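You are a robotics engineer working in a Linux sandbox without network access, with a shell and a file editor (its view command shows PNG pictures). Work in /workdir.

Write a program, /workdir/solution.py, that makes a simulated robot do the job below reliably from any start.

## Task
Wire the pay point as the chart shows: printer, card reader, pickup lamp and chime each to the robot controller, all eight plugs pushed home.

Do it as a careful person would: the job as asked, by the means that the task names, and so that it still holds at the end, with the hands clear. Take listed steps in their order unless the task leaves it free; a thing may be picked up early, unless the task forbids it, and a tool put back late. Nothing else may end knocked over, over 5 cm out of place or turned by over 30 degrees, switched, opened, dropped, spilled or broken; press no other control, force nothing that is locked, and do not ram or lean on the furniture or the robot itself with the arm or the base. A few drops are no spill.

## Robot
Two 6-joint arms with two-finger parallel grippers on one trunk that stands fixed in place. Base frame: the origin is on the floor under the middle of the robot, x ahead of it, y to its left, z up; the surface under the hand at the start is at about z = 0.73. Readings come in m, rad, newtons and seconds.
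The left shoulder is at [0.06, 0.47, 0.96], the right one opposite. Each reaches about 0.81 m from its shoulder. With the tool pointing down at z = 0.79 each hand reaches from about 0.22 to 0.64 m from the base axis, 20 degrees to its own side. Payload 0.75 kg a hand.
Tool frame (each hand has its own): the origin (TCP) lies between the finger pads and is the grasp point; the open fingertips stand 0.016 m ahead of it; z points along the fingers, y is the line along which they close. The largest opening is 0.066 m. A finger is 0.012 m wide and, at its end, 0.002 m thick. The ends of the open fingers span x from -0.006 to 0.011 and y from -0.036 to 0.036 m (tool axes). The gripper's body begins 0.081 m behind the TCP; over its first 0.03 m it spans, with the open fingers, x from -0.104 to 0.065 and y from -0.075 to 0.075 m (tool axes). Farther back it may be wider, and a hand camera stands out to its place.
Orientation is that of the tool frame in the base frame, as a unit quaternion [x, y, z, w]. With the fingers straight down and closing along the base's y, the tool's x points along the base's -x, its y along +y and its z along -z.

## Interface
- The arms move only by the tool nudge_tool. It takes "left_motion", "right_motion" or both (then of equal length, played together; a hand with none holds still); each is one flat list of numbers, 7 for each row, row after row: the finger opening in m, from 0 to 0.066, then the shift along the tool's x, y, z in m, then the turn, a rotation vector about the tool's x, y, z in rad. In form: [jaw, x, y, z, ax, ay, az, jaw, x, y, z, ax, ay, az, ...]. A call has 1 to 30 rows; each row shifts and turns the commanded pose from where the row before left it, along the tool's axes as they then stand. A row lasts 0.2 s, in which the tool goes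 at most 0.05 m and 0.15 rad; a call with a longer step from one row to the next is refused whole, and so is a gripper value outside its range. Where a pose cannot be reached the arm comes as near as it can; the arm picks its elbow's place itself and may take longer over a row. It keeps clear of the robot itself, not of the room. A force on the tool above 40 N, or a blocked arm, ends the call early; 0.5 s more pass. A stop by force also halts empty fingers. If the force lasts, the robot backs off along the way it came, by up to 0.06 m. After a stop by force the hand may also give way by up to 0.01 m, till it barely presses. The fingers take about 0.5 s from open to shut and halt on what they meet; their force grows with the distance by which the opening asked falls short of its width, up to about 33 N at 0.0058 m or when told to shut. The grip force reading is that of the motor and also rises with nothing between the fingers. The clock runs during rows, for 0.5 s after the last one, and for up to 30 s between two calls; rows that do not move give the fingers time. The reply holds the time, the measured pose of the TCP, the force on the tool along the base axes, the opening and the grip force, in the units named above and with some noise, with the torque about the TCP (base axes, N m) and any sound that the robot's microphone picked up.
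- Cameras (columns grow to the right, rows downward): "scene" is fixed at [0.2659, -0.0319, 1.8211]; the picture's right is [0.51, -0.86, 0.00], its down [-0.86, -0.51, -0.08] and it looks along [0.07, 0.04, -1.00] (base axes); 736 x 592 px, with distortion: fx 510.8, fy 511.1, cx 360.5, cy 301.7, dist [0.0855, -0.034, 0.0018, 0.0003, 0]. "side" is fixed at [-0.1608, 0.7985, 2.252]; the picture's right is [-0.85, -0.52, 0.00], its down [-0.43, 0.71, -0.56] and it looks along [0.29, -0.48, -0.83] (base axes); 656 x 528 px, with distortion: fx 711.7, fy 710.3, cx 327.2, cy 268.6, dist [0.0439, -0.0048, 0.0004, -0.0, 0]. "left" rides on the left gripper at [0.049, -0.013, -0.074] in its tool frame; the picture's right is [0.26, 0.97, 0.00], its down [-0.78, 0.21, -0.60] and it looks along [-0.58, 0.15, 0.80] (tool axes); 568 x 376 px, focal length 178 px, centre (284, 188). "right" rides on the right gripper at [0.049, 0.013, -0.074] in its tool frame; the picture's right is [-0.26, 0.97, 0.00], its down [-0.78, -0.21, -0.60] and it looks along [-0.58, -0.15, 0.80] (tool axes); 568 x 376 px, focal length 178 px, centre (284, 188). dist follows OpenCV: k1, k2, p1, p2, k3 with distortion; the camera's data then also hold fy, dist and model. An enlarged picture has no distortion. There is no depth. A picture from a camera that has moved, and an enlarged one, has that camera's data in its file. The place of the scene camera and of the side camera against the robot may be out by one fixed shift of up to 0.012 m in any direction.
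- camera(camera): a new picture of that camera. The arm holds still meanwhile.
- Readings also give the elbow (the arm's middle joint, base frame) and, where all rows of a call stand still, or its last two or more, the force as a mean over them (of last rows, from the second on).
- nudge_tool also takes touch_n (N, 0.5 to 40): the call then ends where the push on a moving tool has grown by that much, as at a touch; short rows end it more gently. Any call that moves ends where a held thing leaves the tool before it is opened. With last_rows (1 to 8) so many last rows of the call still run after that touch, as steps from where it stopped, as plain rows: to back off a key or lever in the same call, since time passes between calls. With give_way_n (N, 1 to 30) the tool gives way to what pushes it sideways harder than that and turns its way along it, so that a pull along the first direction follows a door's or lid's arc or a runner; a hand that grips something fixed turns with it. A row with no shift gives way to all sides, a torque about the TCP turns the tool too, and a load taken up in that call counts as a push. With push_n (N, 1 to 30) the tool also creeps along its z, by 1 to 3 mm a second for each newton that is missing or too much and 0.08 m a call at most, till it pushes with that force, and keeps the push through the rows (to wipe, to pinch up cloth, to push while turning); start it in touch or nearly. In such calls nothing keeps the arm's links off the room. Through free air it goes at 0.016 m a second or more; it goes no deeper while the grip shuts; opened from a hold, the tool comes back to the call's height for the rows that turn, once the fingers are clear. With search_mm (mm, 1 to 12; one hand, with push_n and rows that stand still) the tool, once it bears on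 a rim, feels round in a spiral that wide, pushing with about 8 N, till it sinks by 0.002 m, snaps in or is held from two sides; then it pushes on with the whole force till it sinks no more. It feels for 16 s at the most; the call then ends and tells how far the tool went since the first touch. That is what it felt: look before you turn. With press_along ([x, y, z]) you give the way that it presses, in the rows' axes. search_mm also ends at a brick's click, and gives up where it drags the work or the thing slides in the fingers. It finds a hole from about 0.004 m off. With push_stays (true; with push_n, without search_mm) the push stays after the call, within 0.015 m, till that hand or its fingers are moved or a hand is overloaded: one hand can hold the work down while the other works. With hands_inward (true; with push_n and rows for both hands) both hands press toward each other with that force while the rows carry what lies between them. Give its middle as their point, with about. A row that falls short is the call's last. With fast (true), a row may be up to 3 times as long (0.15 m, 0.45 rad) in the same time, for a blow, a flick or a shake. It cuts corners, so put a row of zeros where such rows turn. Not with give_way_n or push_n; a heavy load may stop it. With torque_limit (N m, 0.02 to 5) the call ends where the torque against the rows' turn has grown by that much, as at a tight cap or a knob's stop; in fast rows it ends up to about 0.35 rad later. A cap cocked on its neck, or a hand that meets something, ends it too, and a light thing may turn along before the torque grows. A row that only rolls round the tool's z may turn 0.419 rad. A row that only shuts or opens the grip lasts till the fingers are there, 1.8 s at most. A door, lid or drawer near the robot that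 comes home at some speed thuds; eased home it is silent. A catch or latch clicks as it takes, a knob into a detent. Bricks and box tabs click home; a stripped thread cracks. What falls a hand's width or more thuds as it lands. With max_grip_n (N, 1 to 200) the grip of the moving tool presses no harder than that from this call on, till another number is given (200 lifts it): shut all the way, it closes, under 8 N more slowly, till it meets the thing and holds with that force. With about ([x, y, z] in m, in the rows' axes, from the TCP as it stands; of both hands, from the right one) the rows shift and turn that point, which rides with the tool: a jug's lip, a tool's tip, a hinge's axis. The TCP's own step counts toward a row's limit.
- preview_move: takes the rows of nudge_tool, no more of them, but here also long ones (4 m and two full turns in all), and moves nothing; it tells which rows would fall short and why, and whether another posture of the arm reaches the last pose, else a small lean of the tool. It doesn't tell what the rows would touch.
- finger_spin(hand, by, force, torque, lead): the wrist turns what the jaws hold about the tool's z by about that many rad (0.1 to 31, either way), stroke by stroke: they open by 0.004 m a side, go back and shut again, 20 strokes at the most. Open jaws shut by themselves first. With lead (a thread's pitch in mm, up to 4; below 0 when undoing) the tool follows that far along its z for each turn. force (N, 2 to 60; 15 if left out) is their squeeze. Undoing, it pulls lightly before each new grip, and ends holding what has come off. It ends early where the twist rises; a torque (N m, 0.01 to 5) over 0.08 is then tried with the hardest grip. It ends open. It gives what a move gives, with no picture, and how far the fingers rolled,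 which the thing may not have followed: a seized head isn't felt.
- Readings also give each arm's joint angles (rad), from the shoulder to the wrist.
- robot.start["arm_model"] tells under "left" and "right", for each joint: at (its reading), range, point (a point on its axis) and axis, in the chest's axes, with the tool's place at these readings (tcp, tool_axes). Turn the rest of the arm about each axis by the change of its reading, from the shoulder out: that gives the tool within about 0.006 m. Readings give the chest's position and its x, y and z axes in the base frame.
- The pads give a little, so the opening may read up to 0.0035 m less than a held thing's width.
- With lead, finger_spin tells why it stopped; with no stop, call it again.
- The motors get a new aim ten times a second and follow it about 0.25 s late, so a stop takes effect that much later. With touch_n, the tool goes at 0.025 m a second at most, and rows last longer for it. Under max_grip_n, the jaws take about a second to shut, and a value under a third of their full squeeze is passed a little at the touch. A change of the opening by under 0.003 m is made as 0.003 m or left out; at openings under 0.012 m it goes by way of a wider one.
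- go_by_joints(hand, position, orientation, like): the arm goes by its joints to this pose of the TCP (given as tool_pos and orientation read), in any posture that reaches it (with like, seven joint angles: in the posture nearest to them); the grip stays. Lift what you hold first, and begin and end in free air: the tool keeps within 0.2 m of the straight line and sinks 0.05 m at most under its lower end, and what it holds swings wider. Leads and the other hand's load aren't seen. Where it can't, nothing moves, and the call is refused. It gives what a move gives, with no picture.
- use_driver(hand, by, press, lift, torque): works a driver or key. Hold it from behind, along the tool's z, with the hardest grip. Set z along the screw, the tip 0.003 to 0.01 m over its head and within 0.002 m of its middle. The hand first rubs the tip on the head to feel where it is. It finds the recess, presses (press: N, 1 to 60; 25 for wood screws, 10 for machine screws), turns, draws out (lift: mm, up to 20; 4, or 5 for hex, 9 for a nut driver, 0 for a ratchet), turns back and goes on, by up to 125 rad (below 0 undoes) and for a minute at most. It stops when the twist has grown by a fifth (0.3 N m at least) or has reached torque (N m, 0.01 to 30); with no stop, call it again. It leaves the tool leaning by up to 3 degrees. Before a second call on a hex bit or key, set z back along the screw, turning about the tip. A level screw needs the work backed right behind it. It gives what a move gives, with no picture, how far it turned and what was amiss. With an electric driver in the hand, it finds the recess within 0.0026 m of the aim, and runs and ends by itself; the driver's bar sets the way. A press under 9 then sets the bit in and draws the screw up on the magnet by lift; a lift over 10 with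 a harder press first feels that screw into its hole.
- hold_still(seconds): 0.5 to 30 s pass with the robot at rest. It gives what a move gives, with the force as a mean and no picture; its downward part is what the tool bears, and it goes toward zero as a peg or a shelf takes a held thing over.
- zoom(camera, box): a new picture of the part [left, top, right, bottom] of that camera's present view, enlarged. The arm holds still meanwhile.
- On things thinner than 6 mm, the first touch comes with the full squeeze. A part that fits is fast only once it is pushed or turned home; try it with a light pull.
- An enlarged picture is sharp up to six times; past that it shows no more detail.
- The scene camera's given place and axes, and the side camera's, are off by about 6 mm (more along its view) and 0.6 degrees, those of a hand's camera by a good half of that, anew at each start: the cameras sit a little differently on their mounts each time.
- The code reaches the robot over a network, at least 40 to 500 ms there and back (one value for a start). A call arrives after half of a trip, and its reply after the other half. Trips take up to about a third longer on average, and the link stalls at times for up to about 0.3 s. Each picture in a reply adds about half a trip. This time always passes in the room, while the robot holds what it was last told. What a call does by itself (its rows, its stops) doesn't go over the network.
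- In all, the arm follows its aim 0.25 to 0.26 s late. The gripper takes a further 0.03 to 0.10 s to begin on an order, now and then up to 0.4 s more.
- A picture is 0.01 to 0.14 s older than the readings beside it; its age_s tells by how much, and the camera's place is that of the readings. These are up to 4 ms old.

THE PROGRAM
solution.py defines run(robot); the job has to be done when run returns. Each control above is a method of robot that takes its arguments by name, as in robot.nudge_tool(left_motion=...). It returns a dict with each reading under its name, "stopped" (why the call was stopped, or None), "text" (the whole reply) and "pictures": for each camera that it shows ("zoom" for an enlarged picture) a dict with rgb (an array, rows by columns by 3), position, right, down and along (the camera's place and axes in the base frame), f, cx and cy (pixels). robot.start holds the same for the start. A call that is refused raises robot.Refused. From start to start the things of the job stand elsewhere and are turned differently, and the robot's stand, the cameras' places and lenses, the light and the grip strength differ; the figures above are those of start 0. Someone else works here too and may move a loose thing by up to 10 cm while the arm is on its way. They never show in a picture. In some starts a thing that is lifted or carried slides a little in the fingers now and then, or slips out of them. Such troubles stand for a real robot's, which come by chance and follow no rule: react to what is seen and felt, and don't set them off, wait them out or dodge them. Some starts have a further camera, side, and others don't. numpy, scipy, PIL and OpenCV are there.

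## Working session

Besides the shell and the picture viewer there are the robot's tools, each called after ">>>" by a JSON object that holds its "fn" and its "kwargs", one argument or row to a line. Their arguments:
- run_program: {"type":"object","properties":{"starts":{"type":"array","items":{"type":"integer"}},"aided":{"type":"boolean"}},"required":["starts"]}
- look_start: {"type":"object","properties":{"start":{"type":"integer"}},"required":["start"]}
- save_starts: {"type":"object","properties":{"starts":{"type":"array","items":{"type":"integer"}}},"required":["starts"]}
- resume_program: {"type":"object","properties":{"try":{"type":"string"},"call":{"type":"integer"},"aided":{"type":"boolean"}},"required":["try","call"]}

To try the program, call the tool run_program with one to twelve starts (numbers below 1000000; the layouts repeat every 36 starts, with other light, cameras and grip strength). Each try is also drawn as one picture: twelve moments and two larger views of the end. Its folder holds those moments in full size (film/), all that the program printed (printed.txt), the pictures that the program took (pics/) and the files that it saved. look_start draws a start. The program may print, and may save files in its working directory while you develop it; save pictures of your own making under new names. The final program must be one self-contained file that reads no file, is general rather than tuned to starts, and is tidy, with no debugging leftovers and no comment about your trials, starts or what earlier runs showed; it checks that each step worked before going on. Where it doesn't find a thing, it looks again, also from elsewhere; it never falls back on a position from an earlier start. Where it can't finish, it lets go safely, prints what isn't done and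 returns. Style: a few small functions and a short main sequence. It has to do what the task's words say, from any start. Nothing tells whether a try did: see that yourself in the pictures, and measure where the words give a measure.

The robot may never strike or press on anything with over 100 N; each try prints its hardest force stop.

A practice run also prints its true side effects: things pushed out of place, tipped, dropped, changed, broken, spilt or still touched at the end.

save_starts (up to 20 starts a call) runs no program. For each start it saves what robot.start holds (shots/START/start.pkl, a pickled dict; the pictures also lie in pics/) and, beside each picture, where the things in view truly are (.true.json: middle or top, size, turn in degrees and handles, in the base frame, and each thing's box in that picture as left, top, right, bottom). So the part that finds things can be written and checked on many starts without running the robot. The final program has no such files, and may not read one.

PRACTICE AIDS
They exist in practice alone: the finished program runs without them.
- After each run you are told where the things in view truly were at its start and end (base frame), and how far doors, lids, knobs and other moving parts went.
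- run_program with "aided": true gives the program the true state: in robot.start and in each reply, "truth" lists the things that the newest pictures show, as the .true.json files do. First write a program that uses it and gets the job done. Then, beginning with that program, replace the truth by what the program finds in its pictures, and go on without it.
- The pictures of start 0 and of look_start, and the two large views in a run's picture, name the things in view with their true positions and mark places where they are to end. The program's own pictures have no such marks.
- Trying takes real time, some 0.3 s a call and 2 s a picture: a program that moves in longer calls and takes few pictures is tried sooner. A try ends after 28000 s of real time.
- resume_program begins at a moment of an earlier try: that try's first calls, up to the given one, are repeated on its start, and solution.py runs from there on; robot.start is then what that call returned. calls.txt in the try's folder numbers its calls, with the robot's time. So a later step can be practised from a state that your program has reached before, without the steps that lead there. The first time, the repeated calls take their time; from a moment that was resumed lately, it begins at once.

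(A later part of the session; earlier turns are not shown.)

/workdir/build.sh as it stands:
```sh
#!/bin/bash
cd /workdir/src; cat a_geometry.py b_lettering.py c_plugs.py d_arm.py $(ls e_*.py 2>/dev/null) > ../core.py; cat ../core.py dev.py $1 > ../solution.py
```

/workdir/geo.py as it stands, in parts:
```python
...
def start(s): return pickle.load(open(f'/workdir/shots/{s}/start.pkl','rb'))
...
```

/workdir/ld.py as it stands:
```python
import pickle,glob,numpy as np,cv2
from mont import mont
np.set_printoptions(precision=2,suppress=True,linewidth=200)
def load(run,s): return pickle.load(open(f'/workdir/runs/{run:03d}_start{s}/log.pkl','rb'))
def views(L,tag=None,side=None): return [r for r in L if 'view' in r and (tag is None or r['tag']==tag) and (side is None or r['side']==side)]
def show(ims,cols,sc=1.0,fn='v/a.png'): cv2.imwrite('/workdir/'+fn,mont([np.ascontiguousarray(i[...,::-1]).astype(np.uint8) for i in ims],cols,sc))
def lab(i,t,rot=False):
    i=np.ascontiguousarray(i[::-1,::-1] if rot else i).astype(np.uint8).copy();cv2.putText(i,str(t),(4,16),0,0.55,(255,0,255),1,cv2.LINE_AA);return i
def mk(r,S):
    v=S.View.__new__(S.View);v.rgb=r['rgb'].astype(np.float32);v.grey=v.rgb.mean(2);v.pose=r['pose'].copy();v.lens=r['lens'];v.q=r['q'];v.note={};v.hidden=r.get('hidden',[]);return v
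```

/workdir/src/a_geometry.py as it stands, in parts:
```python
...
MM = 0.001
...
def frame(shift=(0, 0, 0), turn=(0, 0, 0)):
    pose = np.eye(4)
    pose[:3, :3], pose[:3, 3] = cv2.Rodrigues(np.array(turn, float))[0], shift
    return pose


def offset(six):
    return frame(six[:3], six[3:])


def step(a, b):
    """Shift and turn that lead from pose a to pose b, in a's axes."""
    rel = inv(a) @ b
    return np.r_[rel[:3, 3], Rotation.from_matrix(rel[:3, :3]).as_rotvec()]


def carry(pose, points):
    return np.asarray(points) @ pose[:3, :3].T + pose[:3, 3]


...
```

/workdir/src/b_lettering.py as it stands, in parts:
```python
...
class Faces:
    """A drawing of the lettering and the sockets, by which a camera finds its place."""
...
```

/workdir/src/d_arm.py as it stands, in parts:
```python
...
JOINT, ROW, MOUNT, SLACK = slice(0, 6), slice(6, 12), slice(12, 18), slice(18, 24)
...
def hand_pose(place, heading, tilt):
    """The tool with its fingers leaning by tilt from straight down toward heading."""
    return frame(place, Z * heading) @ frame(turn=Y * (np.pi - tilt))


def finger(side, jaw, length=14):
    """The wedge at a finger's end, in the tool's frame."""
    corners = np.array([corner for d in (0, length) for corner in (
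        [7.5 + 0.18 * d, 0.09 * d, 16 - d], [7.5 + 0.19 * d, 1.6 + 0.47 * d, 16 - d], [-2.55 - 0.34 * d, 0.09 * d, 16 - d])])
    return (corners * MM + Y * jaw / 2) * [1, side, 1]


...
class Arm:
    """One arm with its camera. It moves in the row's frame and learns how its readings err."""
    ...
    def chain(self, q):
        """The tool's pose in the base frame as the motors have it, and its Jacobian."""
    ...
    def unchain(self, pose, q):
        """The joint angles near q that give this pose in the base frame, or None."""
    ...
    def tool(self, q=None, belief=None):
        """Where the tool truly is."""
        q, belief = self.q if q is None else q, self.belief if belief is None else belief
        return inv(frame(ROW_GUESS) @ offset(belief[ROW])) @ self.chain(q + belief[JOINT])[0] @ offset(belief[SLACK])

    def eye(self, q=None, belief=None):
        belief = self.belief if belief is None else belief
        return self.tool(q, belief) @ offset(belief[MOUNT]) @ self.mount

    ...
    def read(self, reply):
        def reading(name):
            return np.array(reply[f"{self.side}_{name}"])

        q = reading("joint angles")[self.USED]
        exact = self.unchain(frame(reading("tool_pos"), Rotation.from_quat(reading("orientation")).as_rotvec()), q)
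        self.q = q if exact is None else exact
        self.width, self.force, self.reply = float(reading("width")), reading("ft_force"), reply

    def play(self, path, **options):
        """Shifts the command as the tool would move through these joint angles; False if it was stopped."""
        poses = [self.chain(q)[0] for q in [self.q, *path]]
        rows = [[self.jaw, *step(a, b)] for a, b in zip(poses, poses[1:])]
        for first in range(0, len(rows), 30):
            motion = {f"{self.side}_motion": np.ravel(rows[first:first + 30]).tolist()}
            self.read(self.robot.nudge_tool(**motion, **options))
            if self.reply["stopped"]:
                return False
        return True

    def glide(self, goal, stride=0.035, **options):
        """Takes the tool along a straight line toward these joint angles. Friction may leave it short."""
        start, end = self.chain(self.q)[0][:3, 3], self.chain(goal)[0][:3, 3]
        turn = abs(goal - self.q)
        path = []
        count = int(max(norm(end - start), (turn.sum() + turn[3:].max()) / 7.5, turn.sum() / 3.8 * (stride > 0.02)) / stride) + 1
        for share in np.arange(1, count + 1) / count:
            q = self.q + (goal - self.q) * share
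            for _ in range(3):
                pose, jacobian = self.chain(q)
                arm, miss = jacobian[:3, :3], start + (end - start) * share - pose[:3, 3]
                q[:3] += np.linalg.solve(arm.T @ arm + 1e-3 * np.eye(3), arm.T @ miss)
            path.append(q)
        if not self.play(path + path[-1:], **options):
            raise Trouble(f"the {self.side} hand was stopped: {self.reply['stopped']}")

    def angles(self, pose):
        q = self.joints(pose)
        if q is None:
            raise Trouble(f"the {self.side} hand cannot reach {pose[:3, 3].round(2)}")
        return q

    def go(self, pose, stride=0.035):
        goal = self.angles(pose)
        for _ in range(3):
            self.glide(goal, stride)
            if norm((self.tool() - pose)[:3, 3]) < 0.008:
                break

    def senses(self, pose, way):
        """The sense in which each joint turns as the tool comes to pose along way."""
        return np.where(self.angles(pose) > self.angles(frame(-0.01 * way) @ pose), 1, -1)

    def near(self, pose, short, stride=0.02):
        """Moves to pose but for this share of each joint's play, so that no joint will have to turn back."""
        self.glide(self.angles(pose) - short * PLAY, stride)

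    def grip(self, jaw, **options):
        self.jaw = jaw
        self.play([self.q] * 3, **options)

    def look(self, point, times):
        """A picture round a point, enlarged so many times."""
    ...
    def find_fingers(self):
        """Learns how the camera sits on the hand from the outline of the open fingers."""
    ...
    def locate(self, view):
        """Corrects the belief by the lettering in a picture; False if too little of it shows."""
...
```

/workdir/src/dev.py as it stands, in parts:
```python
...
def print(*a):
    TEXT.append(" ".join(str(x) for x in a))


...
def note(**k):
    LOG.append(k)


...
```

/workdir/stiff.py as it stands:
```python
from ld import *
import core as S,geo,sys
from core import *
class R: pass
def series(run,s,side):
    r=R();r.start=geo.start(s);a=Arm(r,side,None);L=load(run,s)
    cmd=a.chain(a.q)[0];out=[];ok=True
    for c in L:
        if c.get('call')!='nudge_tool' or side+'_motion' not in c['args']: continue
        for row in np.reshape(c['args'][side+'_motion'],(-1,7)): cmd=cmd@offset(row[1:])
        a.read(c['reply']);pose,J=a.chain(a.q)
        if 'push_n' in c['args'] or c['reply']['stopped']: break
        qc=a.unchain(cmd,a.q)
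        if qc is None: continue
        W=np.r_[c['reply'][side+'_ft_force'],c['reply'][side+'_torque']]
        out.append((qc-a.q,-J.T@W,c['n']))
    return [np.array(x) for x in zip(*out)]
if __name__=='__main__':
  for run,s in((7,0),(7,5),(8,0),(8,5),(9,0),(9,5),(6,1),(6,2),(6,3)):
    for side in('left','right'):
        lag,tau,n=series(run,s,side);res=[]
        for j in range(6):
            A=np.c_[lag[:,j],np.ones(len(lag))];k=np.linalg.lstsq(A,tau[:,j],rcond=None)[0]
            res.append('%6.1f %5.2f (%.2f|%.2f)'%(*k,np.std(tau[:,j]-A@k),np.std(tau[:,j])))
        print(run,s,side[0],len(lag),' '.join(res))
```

View /workdir/v/a.png

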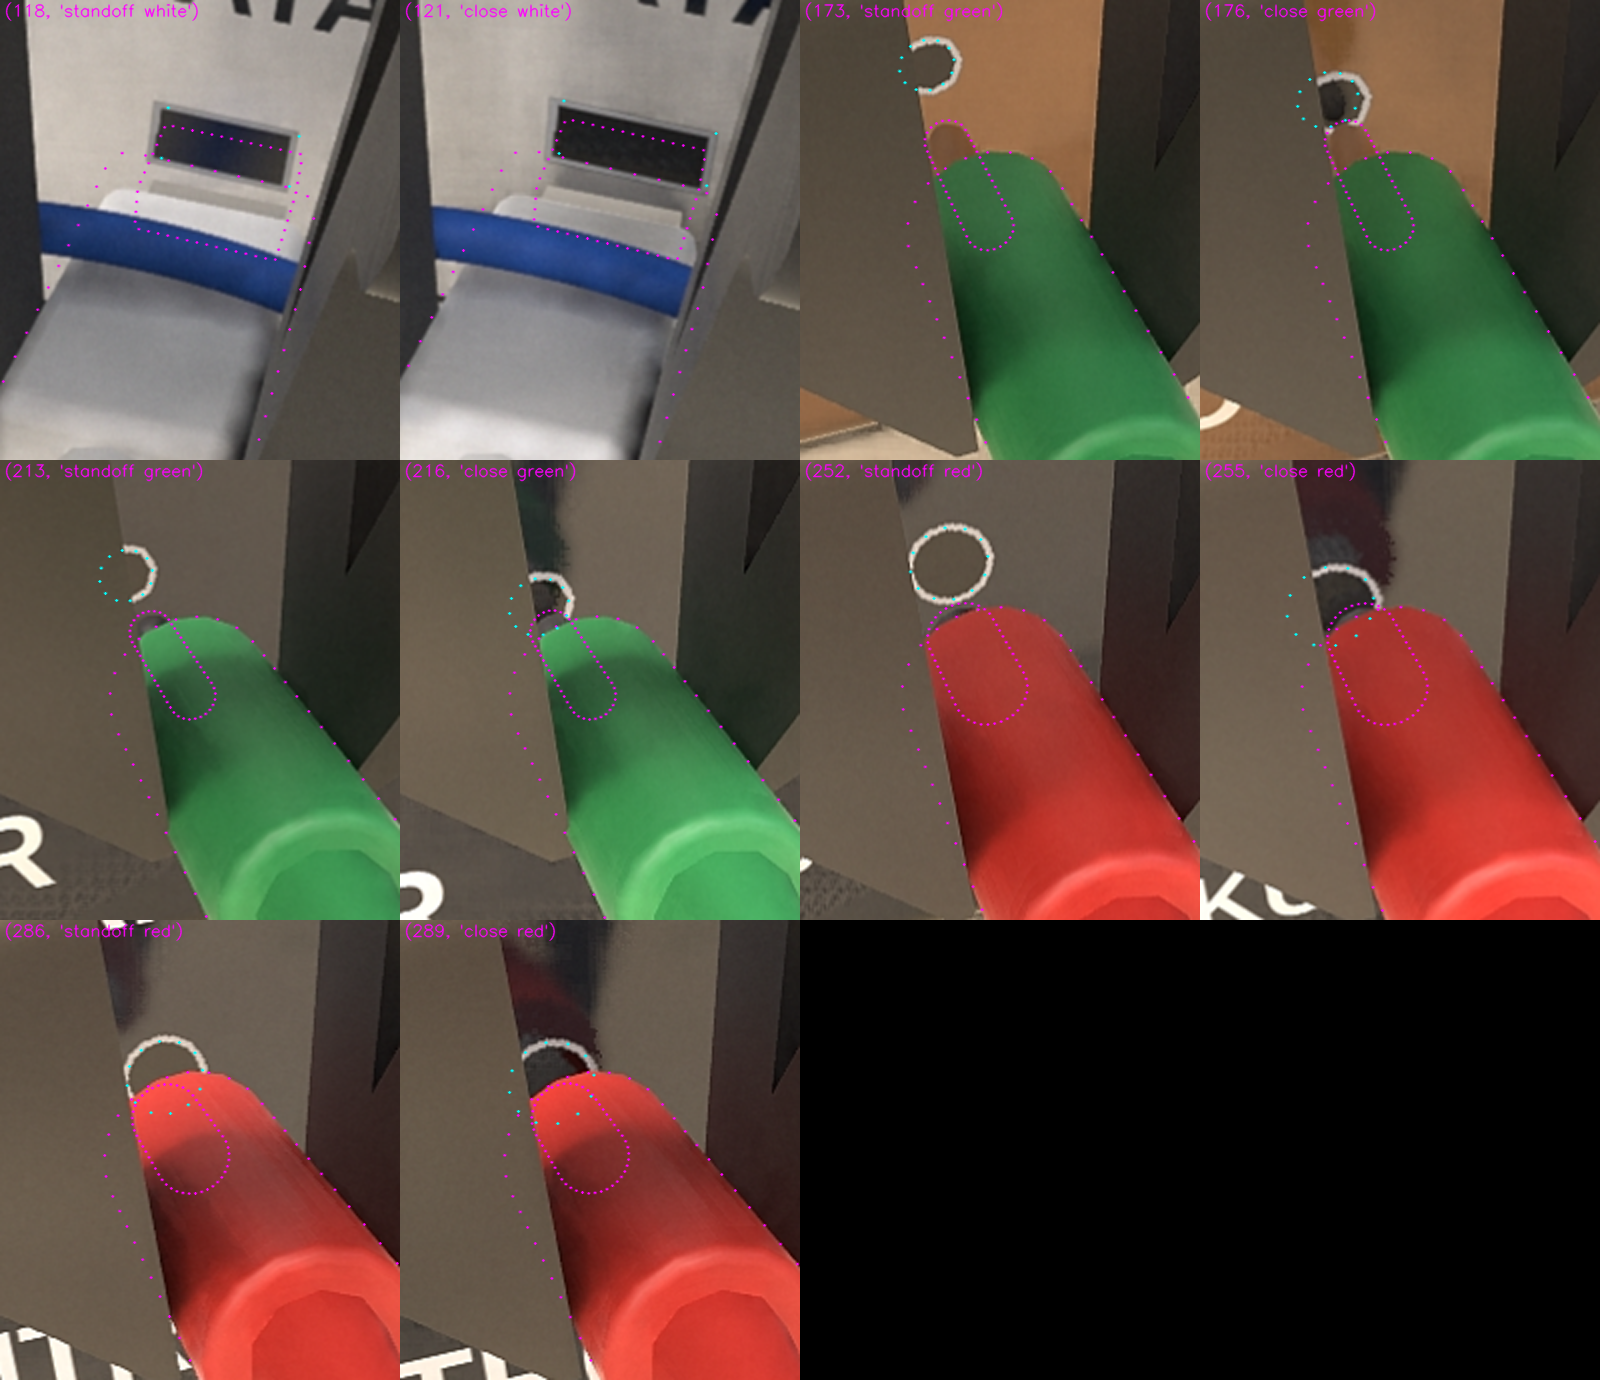

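```bash
cd /workdir && cat > jt.py <<'E'
from stiff import *
run,s,side,n0,n1=int(sys.argv[1]),int(sys.argv[2]),sys.argv[3],int(sys.argv[4]),int(sys.argv[5])
r=R();r.start=geo.start(s);a=Arm(r,side,None);L=load(run,s);allq=[]
for c in L:
    if 'view' in c and c['side']==side and n0<=c['view']<=n1: print('    view',c['view'],c['tag'],(c['q']-a.q)*1000)
    if c.get('call')!='nudge_tool' or side+'_motion' not in c['args']: continue
    q0=a.q;cmd=a.chain(q0)[0]
    rows=np.reshape(c['args'][side+'_motion'],(-1,7))
    for row in rows: cmd=cmd@offset(row[1:])
    a.read(c['reply']);qr=np.array(c['reply'][side+'_joint angles'])[a.USED];allq.append((a.q,qr))
    if n0<=c['n']<=n1: print(c['n'],len(rows),'cmd',((a.unchain(cmd,q0)-q0)*1000).round(1),'got',((a.q-q0)*1000).round(1),'jr',((qr-a.q)*1000).round(1))
A=np.array(allq);st=2*np.pi/4096
print('grid',abs(np.exp(2j*np.pi*A[:,0]/st).mean(0)),abs(np.exp(2j*np.pi*A[:,1]/st).mean(0)),np.std(A[:,0]-A[:,1],0)*1000)
E
python jt.py 9 0 left 35 44; python jt.py 9 0 right 169 177;python jt.py 9 0 right 209 217; python - <<'E'
import pickle
L=pickle.load(open('/workdir/runs/009_start0/log.pkl','rb'))
print([c['reply'] for c in L if c.get('n')==41][0])
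E
```

```text
35 20 cmd [-265.7 -210.2  433.2  -87.6 -378.5 -336.8] got [-255.9 -215.1  426.3  -68.4 -377.4 -353.1] jr [ 1.3  1.1 -2.2  0.7 -0.2 -0.2]
36 4 cmd [-25.4  32.7 -56.4  16.1  -7.2 -53.8] got [-27.   11.  -41.4  16.1  -8.  -59.8] jr [ 0.2 -0.8  0.2  0.5 -2.2 -0.4]
    view 37 row [-0.95 -1.85  3.14 -1.58 -4.36  1.52]
38 7 cmd [ -35.1   77.5 -107.    70.3   39.9  -90.6] got [ -35.2   74.8 -103.7   82.1   28.2  -94.8] jr [ 0.5 -0.6 -0.1 -1.5  0.6  2.3]
39 4 cmd [-15.9  28.2 -47.2  17.1  29.5 -37.1] got [-14.4  29.7 -46.8  14.2  30.8 -33.6] jr [-1.2 -1.3 -0.3  5.2  1.8 -4.1]
    view 40 standoff blue [-0.98 -2.29  1.24  4.1   0.37 -4.18]
41 5 cmd [-17.1  21.4 -46.6  52.2  27.8 -60.6] got [-14.   19.9 -46.3  42.7  29.9 -49.5] jr [ 0.9 -0.2  0.  -1.4 -0.  -0.6]
42 3 cmd [ -7.5   9.7 -16.5  18.1   4.2 -24.2] got [ -7.9   9.6 -14.9  22.6   4.8 -30. ] jr [-0.2 -0.8 -1.1  1.   0.2 -1.6]
    view 43 close blue [-0.78 -1.93  2.13  1.44 -1.75 -1.17]
44 3 cmd [ -7.3  14.6 -30.4  10.   10.6 -16.7] got [ -8.1  15.2 -33.   24.6  19.3 -33.1] jr [-0.1 -0.  -1.1  0.4 -0.2  1.5]
grid [0.18 0.09 0.05 0.09 0.13 0.06] [0.08 0.12 0.1  0.13 0.07 0.09] [0.77 0.97 1.36 2.8  1.43 3.  ]
169 4 cmd [-11.3  40.9 -70.9  12.9   3.  -30.9] got [-11.2  22.1 -55.6  10.6  -1.  -18.6] jr [-0.5  0.4 -0.2  0.3  1.2  0.3]
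    view 170 row [ 1.15  2.55 -1.26 -5.47  1.34  6.59]
171 7 cmd [ -27.8   76.7 -109.7   66.4   50.5  -92.3] got [ -26.1   76.6 -108.9   57.4   45.5  -88.9] jr [-0.4 -1.1  1.8 -2.1 -0.3  2.1]
172 4 cmd [-12.9  26.6 -46.6  35.3  27.3 -37. ] got [-13.2  24.  -43.7  40.9  22.6 -32.4] jr [ 0.8 -1.2  0.5 -4.   0.1  3.5]
    view 173 standoff green [ 1.76  2.11 -1.19 -7.15  1.72  7.41]
174 4 cmd [ -9.9  27.3 -47.2  21.2  30.1 -38.6] got [ -6.4  29.2 -53.4   9.9  41.5 -30.6] jr [ 0.3 -0.4 -0.1  3.1 -0.4 -2.9]
175 2 cmd [ -6.1   6.5 -10.6  18.6  -3.7 -18.1] got [ -5.1   7.3 -11.4  17.9   2.7 -10.8] jr [ 0.4 -0.8  0.2  1.2 -1.  -4.1]
    view 176 close green [ 0.25  1.49  0.13 -1.23 -0.74  0.66]
177 3 cmd [ -5.5  14.1 -29.1  12.9   7.4 -24.2] got [ -2.4  10.7 -18.1  20.   12.9 -33.2] jr [-1.2 -1.5  1.3  0.1 -1.9 -0.8]
grid [0.05 0.08 0.12 0.09 0.11 0.15] [0.18 0.15 0.14 0.04 0.06 0.04] [0.81 0.85 1.06 3.06 1.32 3.21]
209 4 cmd [-21.1  21.4 -57.   16.7 -20.5 -59.3] got [ -9.9  24.5 -62.7  32.8 -14.5 -63.9] jr [-0.5 -1.9  2.6 -2.6 -1.9  2.3]
    view 210 row [ 0.31  2.56 -1.17 -1.2   0.54  1.42]
211 6 cmd [-53.9  49.2 -78.4  35.3  15.2 -78.8] got [-55.4  46.4 -73.4  32.2   5.5 -78.3] jr [ 0.8 -0.4  1.  -1.8  1.6  2.5]
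212 4 cmd [-17.7  26.7 -46.9  28.2  20.  -42. ] got [-16.2  24.1 -42.2  19.3  22.8 -31.5] jr [-1.  -0.4  1.2  1.8 -0.2 -1. ]
    view 213 standoff green [-0.13  4.57 -4.93  3.93  2.84 -3.34]
214 4 cmd [-19.   25.3 -43.   30.4   7.8 -48. ] got [-19.2  27.9 -46.1  37.7   4.5 -57.8] jr [-0.8 -0.4  1.2 -2.9 -0.7  3.8]
215 2 cmd [ -5.6   5.  -12.7   1.3   6.5  -5.2] got [ -4.7   6.4 -16.2   2.   12.9  -7.8] jr [ 0.9  0.2  0.4 -1.9  0.4  1.5]
    view 216 close green [ 0.73  2.96 -2.36 -0.14  1.8   0.02]
217 3 cmd [-10.9  12.3 -24.6  14.6  -0.3 -23.7] got [ -2.2  10.  -21.9  24.3  11.3 -22. ] jr [ 1.1  0.2  1.3 -1.1  1.1  0.6]
grid [0.05 0.08 0.12 0.09 0.11 0.15] [0.18 0.15 0.14 0.04 0.06 0.04] [0.81 0.85 1.06 3.06 1.32 3.21]
{'stopped': None, 'text': "time_s: 87.5\nleft_tool_pos: [0.5056, 0.2647, 0.7859]\nleft_orientation: [0.029, 0.979, 0.009, 0.201]\nleft_ft_force: [-2.1, 1.3, 0.5]\nleft_torque: [-0.04, -0.06, 0.02]\nleft_width: 0.0138\nleft_grip_force: 32.6\nleft_joint angles: [0.513, 0.56, 0.0, 1.801, -0.456, 0.468, 0.827]\nleft_elbow: [0.2429, 0.3668, 1.1831]\nright_tool_pos: [0.2833, -0.3961, 1.0149]\nright_orientation: [0.001, 0.985, 0.002, 0.171]\nright_ft_force: [0.8, 0.6, -0.1]\nright_torque: [-0.01, -0.02, -0.03]\nright_width: 0.066\nright_grip_force: 0.2\nright_joint angles: [0.436, -0.618, 0.0, 2.309, -0.154, 1.14, 0.482]\nright_elbow: [-0.054, -0.5229, 1.2389]\nleft joints allow a turn about the tool's z of: [3.84, -2.269]\nchest position: [-0.0, -0.0002, 0.9601]\nchest axes: [[1.0, 0.0, 0.0], [0.0, 1.0, 0.0], [0.0, 0.0, 1.0]]", 'time_s': 87.5, 'left_tool_pos': [0.5056, 0.2647, 0.7859], 'left_orientation': [0.029, 0.979, 0.009, 0.201], 'left_ft_force': [-2.1, 1.3, 0.5], 'left_torque': [-0.04, -0.06, 0.02], 'left_width': 0.0138, 'left_grip_force': 32.6, 'left_joint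 angles': [0.513, 0.56, 0.0, 1.801, -0.456, 0.468, 0.827], 'left_elbow': [0.2429, 0.3668, 1.1831], 'right_tool_pos': [0.2833, -0.3961, 1.0149], 'right_orientation': [0.001, 0.985, 0.002, 0.171], 'right_ft_force': [0.8, 0.6, -0.1], 'right_torque': [-0.01, -0.02, -0.03], 'right_width': 0.066, 'right_grip_force': 0.2, 'right_joint angles': [0.436, -0.618, 0.0, 2.309, -0.154, 1.14, 0.482], 'right_elbow': [-0.054, -0.5229, 1.2389], "left joints allow a turn about the tool's z of": [3.84, -2.269], 'chest position': [-0.0, -0.0002, 0.9601], 'chest axes': [[1.0, 0.0, 0.0], [0.0, 1.0, 0.0], [0.0, 0.0, 1.0]], 'truth': [{'name': 'blue lead', 'centre': [0.4, 0.152, 0.741], 'corners': [[0.391, 0.051, 0.732], [0.471, 0.009, 0.737], [0.482, 0.271, 0.773], [0.383, 0.244, 0.745]], 'top_z': 0.773}, {'name': 'blue plug', 'centre': [0.492, -0.004, 0.737], 'size': [0.015, 0.014, 0.053], 'yaw': -122.0, 'tilt': 90, 'foot_top_z': [0.73, 0.744]}, {'name': 'blue plug', 'centre': [0.507, 0.271, 0.773], 'size': [0.015, 0.014, 0.053], 'yaw': -90.0, 'tilt': 90, 'foot_top_z': [0.766, 0.781]}, {'name': 'white lead', 'centre': [0.367, 0.383, 0.733], 'corners': [[0.301, 0.345, 0.732], [0.388, 0.264, 0.736], [0.487, 0.395, 0.736], [0.38, 0.46, 0.732]], 'top_z': 0.736}, {'name': 'white plug', 'centre': [0.406, 0.251, 0.736], 'size': [0.017, 0.012, 0.049], 'yaw': -127.0, 'tilt': 90, 'foot_top_z': [0.73, 0.742]}, {'name': 'white plug', 'centre': [0.505, 0.381, 0.736], 'size': [0.017, 0.012, 0.049], 'yaw': -127.0, 'tilt': 90, 'foot_top_z': [0.73, 0.742]}, {'name': 'red lead', 'centre': [0.303, -0.393, 0.733], 'corners': [[0.246, -0.34, 0.732], [0.301, -0.473, 0.732], [0.416, -0.437, 0.736], [0.356, -0.284, 0.736]], 'top_z': 0.736}, {'name': 'red plug', 'centre': [0.378, -0.276, 0.736], 'size': [0.013, 0.013,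 0.05], 'yaw': -69.0, 'tilt': 90, 'foot_top_z': [0.73, 0.743]}, {'name': 'red plug', 'centre': [0.437, -0.428, 0.736], 'size': [0.013, 0.013, 0.05], 'yaw': -69.0, 'tilt': 90, 'foot_top_z': [0.73, 0.743]}, {'name': 'green lead', 'centre': [0.384, -0.224, 0.733], 'corners': [[0.341, -0.156, 0.732], [0.365, -0.298, 0.732], [0.484, -0.292, 0.736], [0.46, -0.129, 0.736]], 'top_z': 0.736}, {'name': 'green plug', 'centre': [0.485, -0.126, 0.736], 'size': [0.012, 0.012, 0.054], 'yaw': -82.0, 'tilt': 90, 'foot_top_z': [0.73, 0.742]}, {'name': 'green plug', 'centre': [0.509, -0.288, 0.736], 'size': [0.012, 0.012, 0.054], 'yaw': -82.0, 'tilt': 90, 'foot_top_z': [0.73, 0.742]}, {'name': 'wiring chart', 'centre': [0.765, -0.045, 0.863], 'size': [0.42, 0.193, 0.265], 'yaw': -93.0, 'tilt': 0, 'foot_top_z': [0.73, 0.995]}]}
```

```bash
cd /workdir && python - <<'E'
s=open('src/d_arm.py').read()
a=s.index('        q = reading("joint angles")');b=s.index('    def glide')
s=s[:a]+'''        q = reading("joint angles")[self.USED]
        pose, jacobian = self.chain(q)
        miss = step(pose, frame(reading("tool_pos"), Rotation.from_quat(reading("orientation")).as_rotvec()))
        weights = np.r_[[1 / 0.0001] * 3, [1 / 0.001] * 3]
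        rows = np.r_[jacobian * weights[:, None], np.eye(6) / 0.0008]
        self.q = self.aim = q + np.linalg.lstsq(rows, np.r_[(miss.reshape(2, 3) @ pose[:3, :3].T).ravel() * weights, [0] * 6], rcond=None)[0]
        self.width, self.force, self.reply = float(reading("width")), reading("ft_force"), reply

    def play(self, path, origin=None, **options):
        """Shifts the command as the tool would move from origin through these joint angles; False if it was stopped."""
        poses = [self.chain(q)[0] for q in [self.q if origin is None else origin, *path]]
        rows = [[self.jaw, *step(a, b)] for a, b in zip(poses, poses[1:])]
        for first in range(0, len(rows), 30):
            motion = {f"{self.side}_motion": np.ravel(rows[first:first + 30]).tolist()}
            self.read(self.robot.nudge_tool(**motion, **options))
            if self.reply["stopped"]:
                return False
        return True

'''+s[b:]
s=s.replace("self.q = self.aim = q +","self.q = q +")
open('src/d_arm.py','w').write(s)
E
cat > src/exp6.py <<'E'


def main(robot):
    faces = Faces()
    a = Arm(robot, "right", faces); sg = -1
    a.go(hand_pose([-0.22, 0.25 * sg, 0.16], 0, 0))
    a.find_fingers()
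    for p, t in (([-0.17, 0.25, 0.17], 35), ([-0.14, 0.1, 0.12], 40)):
        a.go(hand_pose(np.array(p) * [1, sg, 1], 0, np.radians(t)))
        a.locate(a.look([0, p[1] * sg, 0.035], 2, "row"))
    for y, tilt in ((-0.055, 30), (-0.3, 22)):
        a.jaw = 0.05
        at = lambda x: hand_pose([x, y, 0.058], 0, np.radians(tilt))
        a.go(frame(Z * 0.03) @ at(-0.11))
        sense = a.senses(at(-0.03), X)
        a.near(at(-0.1), sense); a.near(at(-0.075), 0)
        aim = a.q.copy(); base = a.angles(at(-0.075)); start = aim.copy()
        def cmd(q, tag, n=1, still=1, pic=True):
            nonlocal aim
            a.play([aim + (q - aim) * (k + 1) / n for k in range(n)] + [q] * still, aim); aim = q
            note(tag=tag, aim=aim, q=a.q, t=a.reply["time_s"], W=np.r_[a.force, a.reply["right_torque"]], tool=a.tool(), belief=a.belief.copy())
            if pic:
                v = a.look([0, y, 0.04], 2.5, "seq"); note(tag="pic", of=tag)
        a.locate(a.look([0, y, 0.04], 2.5, "row"))
        cmd(start + a.angles(at(-0.06)) - base, "fwd15", 3, 1, False)
        for k in range(5): cmd(aim, "wait", 1, 0, k in (0, 4))
        for k in range(8): cmd(start + a.angles(at(-0.059 + 0.001 * k)) - base, "step", 1, 3, k % 2)
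        mid = aim.copy()
        for j in (0, 3, 4):
            for k in (8, 16, 24, 32, 24, 16, 8, 0):
                cmd(mid - np.eye(6)[j] * sense[j] * k * 0.001, "j%d" % j, 1, 2, k in (0, 16, 32))
        # press
        a.grip(0)
        a.near(at(-0.05), sense * 0.5); a.near(at(-0.025), 0)
        tipx = carry(a.tool(), finger(1, 0))[:, 0].max()
        x = a.tool()[0, 3] - tipx + 0.002
        a.near(at(x), 0); aim = a.q.copy(); start = aim.copy()
        K = np.array([150, 250, 200, 60, 120, 40.])
        pose, J = a.chain(a.q)
        point = pose[:3, :3] @ np.array([-2.5, 0, 16]) * MM
        for F in ((4, 0, 0), (8, 0, 0), (12, 0, 0), (16, 0, 0), (20, 0, 0), (20, 5, 0), (20, -5, 0), (20, 0, 0), (20, 0, 5), (20, 0, -5), (20, 0, 0), (15, 0, 0), (10, 0, 0), (5, 0, 0), (0, 0, 0)):
            cmd(start + J.T @ np.r_[F, np.cross(point, F)] / K, "press %s" % (F,), 2, 3, F in ((4, 0, 0), (12, 0, 0), (20, 0, 0), (0, 0, 0)))
        a.go(frame([-0.06, 0, 0.04]) @ a.tool())
E
./build.sh exp6.py
```

```text
(no output)
```

>>> {"fn": "run_program", "kwargs": {
  "starts": [0,1,2],
  "aided": true
}}

```text
start 0: the program ran to its end; ended at 249 s after 181 calls; force stops 0; side effects: none; picture: runs/010_start0/film.png
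truly, at the start (base frame, m): blue lead middle [0.364, 0.039, 0.733]; blue plug middle [0.494, -0.013, 0.737], turned -76.0 degrees; blue plug middle [0.454, 0.146, 0.737], turned -76.0 degrees; white lead middle [0.367, 0.383, 0.733]; white plug middle [0.406, 0.251, 0.736], turned -127.0 degrees; white plug middle [0.505, 0.381, 0.736], turned -127.0 degrees; red lead middle [0.303, -0.393, 0.733]; red plug middle [0.378, -0.276, 0.736], turned -69.0 degrees; red plug middle [0.437, -0.428, 0.736], turned -69.0 degrees; green lead middle [0.384, -0.224, 0.733]; green plug middle [0.485, -0.126, 0.736], turned -82.0 degrees; green plug middle [0.509, -0.288, 0.736], turned -82.0 degrees
truly, at the end (base frame, m): blue lead middle [0.364, 0.039, 0.733]; blue plug middle [0.494, -0.013, 0.737], turned -76.0 degrees; blue plug middle [0.454, 0.146, 0.737], turned -76.0 degrees; white lead middle [0.367, 0.383, 0.733]; white plug middle [0.406, 0.251, 0.736], turned -127.0 degrees; white plug middle [0.505, 0.381, 0.736], turned -127.0 degrees; red lead middle [0.303, -0.393, 0.733]; red plug middle [0.378, -0.276, 0.736], turned -69.0 degrees; red plug middle [0.437, -0.428, 0.736], turned -69.0 degrees; green lead middle [0.384, -0.224, 0.733]; green plug middle [0.485, -0.126, 0.736], turned -82.0 degrees; green plug middle [0.509, -0.288, 0.736], turned -82.0 degrees; wiring chart middle [0.765, -0.045, 0.863], turned -93.0 degrees

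start 1: the program ran to its end; ended at 195 s after 181 calls; force stops 0; side effects: none; picture: runs/010_start1/film.png
truly, at the start (base frame, m): blue lead middle [0.402, 0.011, 0.733]; blue plug middle [0.502, -0.075, 0.737], turned -93.0 degrees; blue plug middle [0.511, 0.089, 0.737], turned -93.0 degrees; white lead middle [0.355, 0.365, 0.733]; white plug middle [0.397, 0.233, 0.736], turned -126.0 degrees; white plug middle [0.494, 0.366, 0.736], turned -126.0 degrees; red lead middle [0.289, -0.31, 0.733]; red plug middle [0.379, -0.205, 0.736], turned -77.0 degrees; red plug middle [0.416, -0.365, 0.736], turned -77.0 degrees; green lead middle [0.29, -0.073, 0.733]; green plug middle [0.36, 0.049, 0.736], turned -66.0 degrees; green plug middle [0.428, -0.1, 0.736], turned -66.0 degrees; wiring chart middle [0.754, -0.133, 0.863], turned -86.0 degrees
truly, at the end (base frame, m): blue lead middle [0.402, 0.011, 0.733]; blue plug middle [0.502, -0.075, 0.737], turned -93.0 degrees; blue plug middle [0.511, 0.089, 0.737], turned -93.0 degrees; white lead middle [0.355, 0.365, 0.733]; white plug middle [0.397, 0.233, 0.736], turned -126.0 degrees; white plug middle [0.494, 0.366, 0.736], turned -126.0 degrees; red lead middle [0.289, -0.31, 0.733]; red plug middle [0.379, -0.205, 0.736], turned -77.0 degrees; red plug middle [0.416, -0.365, 0.736], turned -77.0 degrees; green lead middle [0.29, -0.073, 0.733]; green plug middle [0.36, 0.049, 0.736], turned -66.0 degrees; green plug middle [0.428, -0.1, 0.736], turned -66.0 degrees; wiring chart middle [0.754, -0.133, 0.863], turned -86.0 degrees

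start 2: the program ran to its end; ended at 235 s after 181 calls; force stops 0; side effects: none; picture: runs/010_start2/film.png
truly, at the start (base frame, m): blue lead middle [0.331, 0.105, 0.734]; blue plug middle [0.38, -0.027, 0.737], turned -124.0 degrees; blue plug middle [0.471, 0.11, 0.737], turned -124.0 degrees; white lead middle [0.241, 0.157, 0.733]; white plug middle [0.363, 0.092, 0.736], turned -83.0 degrees; white plug middle [0.34, 0.254, 0.736], turned -82.0 degrees; red lead middle [0.422, -0.458, 0.733]; red plug middle [0.504, -0.345, 0.736], turned -72.0 degrees; red plug middle [0.554, -0.501, 0.736], turned -72.0 degrees; green lead middle [0.311, -0.176, 0.733]; green plug middle [0.407, -0.074, 0.736], turned -79.0 degrees; green plug middle [0.438, -0.235, 0.736], turned -79.0 degrees; wiring chart middle [0.76, -0.128, 0.863], turned -93.0 degrees
truly, at the end (base frame, m): blue lead middle [0.331, 0.105, 0.734]; blue plug middle [0.38, -0.027, 0.737], turned -124.0 degrees; blue plug middle [0.471, 0.11, 0.737], turned -124.0 degrees; white lead middle [0.241, 0.157, 0.733]; white plug middle [0.363, 0.092, 0.736], turned -83.0 degrees; white plug middle [0.34, 0.254, 0.736], turned -82.0 degrees; red lead middle [0.422, -0.458, 0.733]; red plug middle [0.504, -0.345, 0.736], turned -72.0 degrees; red plug middle [0.554, -0.501, 0.736], turned -72.0 degrees; green lead middle [0.311, -0.176, 0.733]; green plug middle [0.407, -0.074, 0.736], turned -79.0 degrees; green plug middle [0.438, -0.235, 0.736], turned -79.0 degrees; wiring chart middle [0.76, -0.128, 0.863], turned -93.0 degrees
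```

```bash
cd /workdir && cat > an6.py <<'E'
from stiff import *
np.set_printoptions(precision=1,suppress=True,linewidth=200)
s=int(sys.argv[1]);r=R();r.start=geo.start(s);faces=Faces();a=Arm(r,'right',faces);L=load(10,s)
def true_tool(c):
    v=mk(c,S);a.belief=c['belief'].copy();a.cov=c['cov'].copy();a.mount=c['mount'];a.located_at=v.q
    a.cov[SLACK,SLACK]+=np.diag(np.r_[[.003]*3,[.02]*3]**2);t0=a.tool(v.q)
    if not a.locate(v): return None
    t1=a.tool(v.q);tip=[-.02,0,.03];return np.r_[(carry(t1,tip)-carry(t0,tip))*1000,Rotation.from_matrix(t1[:3,:3]@t0[:3,:3].T).as_rotvec()*1000,len(v.found)]
seq=0
for i,c in enumerate(L):
    if 'aim' in c:
        if c['tag']=='fwd15': seq+=1;ref=c
        if c['tag']=='press (4, 0, 0)': ref=c
        if seq!=int(sys.argv[2]): continue
        ex=''
        if i+2<len(L) and L[i+2].get('tag')=='seq': ex=true_tool(L[i+2])
        tip=carry(c['tool'],[-.02,0,.03])-carry(ref['tool'],[-.02,0,.03])
        if c['tag'].startswith('press'): print(c['tag'][6:],'lag',((c['aim']-c['q'])*1000).round(0),'tau',(-a.chain(c['q'])[1].T@c['W']),'F',c['W'][:3],'tip',tip*1000,ex)
        else: print(c['tag'],'%.1f'%c['t'],'lag',(c['aim']-c['q'])*1000,'tip',tip*1000,ex)
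E
python an6.py 0 1
```

```text
fwd15 26.2 lag [-0.4 -2.   4.4 -4.7 -7.4  4.2] tip [0. 0. 0.] 
wait 27.3 lag [-0.2 -3.   6.6 -5.2 -8.   3.8] tip [0.4 0.3 0.1] [-0.   0.3 -0.3 -0.2 -2.9 -0.  14. ]
wait 28.9 lag [ 0.7 -3.7  7.1 -4.9 -8.   4. ] tip [ 0.8 -0.1 -0.1] 
wait 30.0 lag [ 0.8 -4.2  7.9 -5.  -8.5  4.1] tip [ 1.  -0.1 -0.1] 
wait 31.1 lag [ 0.8 -4.3  8.2 -5.  -8.3  4.1] tip [ 1.  -0.  -0.1] 
wait 32.1 lag [ 1.1 -4.5  8.6 -4.8 -8.2  4.2] tip [ 1.2 -0.  -0.1] [ 0.1  0.1 -0.1 -0.5 -3.3 -0.2 14. ]
step 34.4 lag [ 0.2 -3.6  6.7 -4.7 -7.2  4.2] tip [ 1.6  0.2 -0.2] 
step 36.0 lag [-0.6 -1.9  4.2 -4.3 -6.7  4.1] tip [2.  0.2 0.1] [ 0.   0.2 -0.2 -0.5 -2.7 -0.  14. ]
step 38.2 lag [-1.7 -3.   5.1 -4.2 -6.9  2.2] tip [ 2.7  0.7 -0.2] 
step 39.9 lag [ 0.9 -2.7  9.1 -7.  -9.1  7.8] tip [5.2 0.4 1. ] [ 0.1  0.2  0.3 -0.4 -3.2 -0.  15. ]
step 42.1 lag [ 0.6 -2.5  8.8 -6.3 -8.4  7.2] tip [6.2 0.6 1.1] 
step 43.8 lag [ 0.1 -3.9  8.4 -5.9 -8.4  6. ] tip [6.8 0.5 0.1] [-0.1  0.3 -0.1 -0.2 -2.7 -0.2 15. ]
step 46.0 lag [ 0.1 -4.8 10.2 -6.4 -8.7  6.5] tip [8.  0.8 0.1] 
step 47.6 lag [ 2.2 -5.2  8.3 -4.4 -7.7  4.2] tip [ 9.5 -0.6 -0.5] [ 0.1  0.4 -0.1 -0.  -2.9 -0.1 14. ]
j0 49.6 lag [10.6 -6.5  9.8  4.8 -5.9  4.1] tip [11.  -0.4  0. ] 
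j0 51.1 lag [13.  -6.8  9.8  7.3 -1.2 -4.1] tip [9.5 2.9 0.2] [-0.   0.3 -0.  -0.1 -2.6  0.7 16. ]
j0 53.1 lag [14.8 -7.   9.7  2.4  1.3 -3.9] tip [ 6.7  6.5 -0.2] 
j0 54.6 lag [11.4 -7.3 10.   2.2 -2.3 -3.9] tip [ 2.2 11.  -0.4] [-0.1  0.2  0.  -0.6 -0.8 -1.  18. ]
j0 56.6 lag [ 3.1 -7.7  9.9  2.9 -4.6 -2.5] tip [ 2.  10.5 -0.8] 
j0 58.0 lag [ 0.2 -7.7  9.9  6.1 -0.5 -3.5] tip [ 4.5  9.  -0.3] [ 0.1  0.  -0.  -0.8 -0.4 -2.9 16. ]
j0 60.0 lag [ 1.4 -8.1  9.3  0.5 -1.   1.6] tip [ 7.   4.6 -1.3] 
j0 61.5 lag [ 1.2 -8.2  9.2 -0.7 -6.4  4.2] tip [ 9.5 -0.2 -1.6] [ 0.1  0.3 -0.1  0.1 -3.  -0.1 14. ]
j3 63.6 lag [ 0.9 -9.  10.4 -4.  -6.7  3.7] tip [10.1 -0.  -1.3] 
j3 65.0 lag [ 1.7 -8.9 11.1 -4.7 -6.3  4.3] tip [11.4 -0.3 -0.5] [-0.1  0.2  0.  -0.  -2.8  0.1 14. ]
j3 67.0 lag [ 1.8 -9.1 11.2 -2.3 -6.2  4.6] tip [12.6 -0.6  0.3] 
j3 68.5 lag [ 2.2 -9.  11.3 -5.2 -6.3  4.2] tip [13.4 -0.9  0.8] [-0.   0.4  0.1 -0.3 -2.7 -0.1 15. ]
j3 70.5 lag [ 2.4 -9.1 11.5  4.9 -6.7  3.9] tip [13.7 -1.1  0.9] 
j3 72.0 lag [  2.2 -10.5  11.5   2.2  -4.7   2.4] tip [12.3 -0.5 -0.7] [ 0.1  0.4 -0.  -0.  -3.   0.1 14. ]
j3 74.0 lag [  2.7 -10.5  11.1   9.8  -5.   -3.3] tip [12.4 -1.  -0.8] 
j3 75.5 lag [  3.2 -10.5  11.3  -0.4  -5.8  -2.8] tip [10.5 -0.9 -2.2] [-0.   0.4 -0.   0.3 -3.  -0.  14. ]
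j4 77.5 lag [  3.4 -10.1  10.9  -3.   -9.2   3.4] tip [10.5  0.2 -2.2] 
j4 79.0 lag [  3.7 -10.4  11.2   0.8  -3.8   6.6] tip [11.8  3.  -1.4] [ 0.1  0.4 -0.   0.  -2.8  0.6 16. ]
j4 81.0 lag [  3.7 -10.7  11.8   1.1 -14.9   6.7] tip [11.7  2.4 -1.5] 
j4 82.5 lag [  3.9 -10.5  11.2   0.6 -10.1   0.9] tip [12.4  4.9 -1. ] [-0.   0.5  0.1  0.1 -2.5  0.5 16. ]
j4 84.5 lag [  4.  -11.    7.8   0.6   2.3   1.1] tip [11.7  4.8 -2.3] 
j4 86.0 lag [  4.3 -10.7   7.5  -0.7  -2.4   0.6] tip [11.   1.9 -2.9] [ 0.   0.3  0.   0.4 -2.5  0.7 16. ]
j4 88.0 lag [  4.4 -10.1   5.9   6.5   6.1   0.7] tip [11.5  1.5 -2.5] 
j4 89.5 lag [  4.4 -10.4   6.1   6.7   0.6   1.1] tip [10.8 -1.5 -3.1] [ 0.1  0.1 -0.2 -0.  -2.8 -0.2 14. ]
(4, 0, 0) lag [-10.  -7.   6. -17. -15.  12.] tau [-0.8  1.1 -2.1 -0.4 -1.8  0. ] F [-10.2  -6.3   5.3] tip [0. 0. 0.] [-0.1  0.7  0.7  3.3 -2.8  2.6 11. ]
(8, 0, 0) lag [-19. -10.   3. -24. -17.  17.] tau [-2.6  0.6 -3.7 -1.  -2.5  0. ] F [-17.1  -8.    6.2] tip [ 0.2  0.2 -0.2] 
(12, 0, 0) lag [-31. -14.   4. -32. -29.  15.] tau [-3.5  0.2 -4.2 -1.4 -2.6 -0. ] F [-19.1  -7.5   5.9] tip [ 0.2 -0.  -0.3] [-0.   0.6  0.5  3.6 -3.   2.4 11. ]
(16, 0, 0) lag [-41. -18.   2. -39. -35.  15.] tau [-4.3 -0.7 -5.5 -1.8 -3.1 -0. ] F [-22.7  -8.7   5.3] tip [ 0.2 -0.  -0.4] 
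(20, 0, 0) lag [-51. -20.  -2. -45. -38.  17.] tau [-5.  -0.7 -6.  -2.  -3.6 -0. ] F [-25.4  -9.    6.4] tip [ 0.2 -0.  -0.5] [-0.1  0.7  0.8  3.9 -3.1  2.4 11. ]
(20, 5, 0) lag [-35. -24.  -7. -41. -46.  17.] tau [-3.7 -2.  -8.  -2.1 -4.6 -0. ] F [-28.2 -14.2   5.4] tip [ 0.4  0.1 -0.4] 
(20, -5, 0) lag [-68. -19.   5. -50. -31.  16.] tau [-6.3  0.9 -3.8 -2.  -2.3 -0.1] F [-22.5  -4.1   7.2] tip [ 0.3  0.1 -0.4] 
(20, 0, 0) lag [-52. -21.  -2. -44. -37.  11.] tau [-5.7 -0.2 -5.2 -2.1 -3.1 -0.1] F [-24.2  -6.7   6.4] tip [ 0.3  0.2 -0.3] [-0.   0.9  1.   3.7 -3.2  2.7 11. ]
(20, 0, 5) lag [-52. -33. -10. -48. -41.  10.] tau [-4.9 -4.  -8.6 -2.5 -4.2 -0. ] F [-27.8 -11.4   1.5] tip [ 0.3  0.1 -0.2] 
(20, 0, -5) lag [-52.  -9.   8. -36. -37.  13.] tau [-5.1  1.2 -5.  -1.9 -3.4 -0.1] F [-25.5  -9.    9.2] tip [ 0.3  0.2 -0.3] 
(20, 0, 0) lag [-52. -22.  -1. -42. -39.  14.] tau [-5.1 -0.9 -6.2 -2.1 -3.6 -0.1] F [-25.8  -9.2   6. ] tip [ 0.4  0.2 -0.3] [-0.1  0.9  1.   3.8 -3.2  2.7 11. ]
(15, 0, 0) lag [-40. -19.   6. -31. -37.  12.] tau [-3.9  1.  -4.5 -1.5 -3.1 -0. ] F [-22.1  -9.    8.2] tip [ 0.3  0.2 -0.2] 
(10, 0, 0) lag [-28. -16.  12. -21. -35.   8.] tau [-4.2  1.7 -3.  -1.3 -2.2 -0. ] F [-18.6  -5.5   8. ] tip [ 0.2  0.2 -0.1] 
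(5, 0, 0) lag [-16. -13.  17. -16. -29.  14.] tau [-1.5  1.4 -2.3 -0.6 -2.   0. ] F [-12.4  -6.5   6.4] tip [ 0.   0.7 -0.2] 
(0, 0, 0) lag [ -3. -10.  21.  -8. -23.  10.] tau [-1.7  2.8 -0.2 -0.3 -0.9  0. ] F [-8.  -2.7  7.1] tip [-0.1  0.8 -0.5] [ 0.   0.9  0.5  3.  -3.1  2.3 11. ]
```

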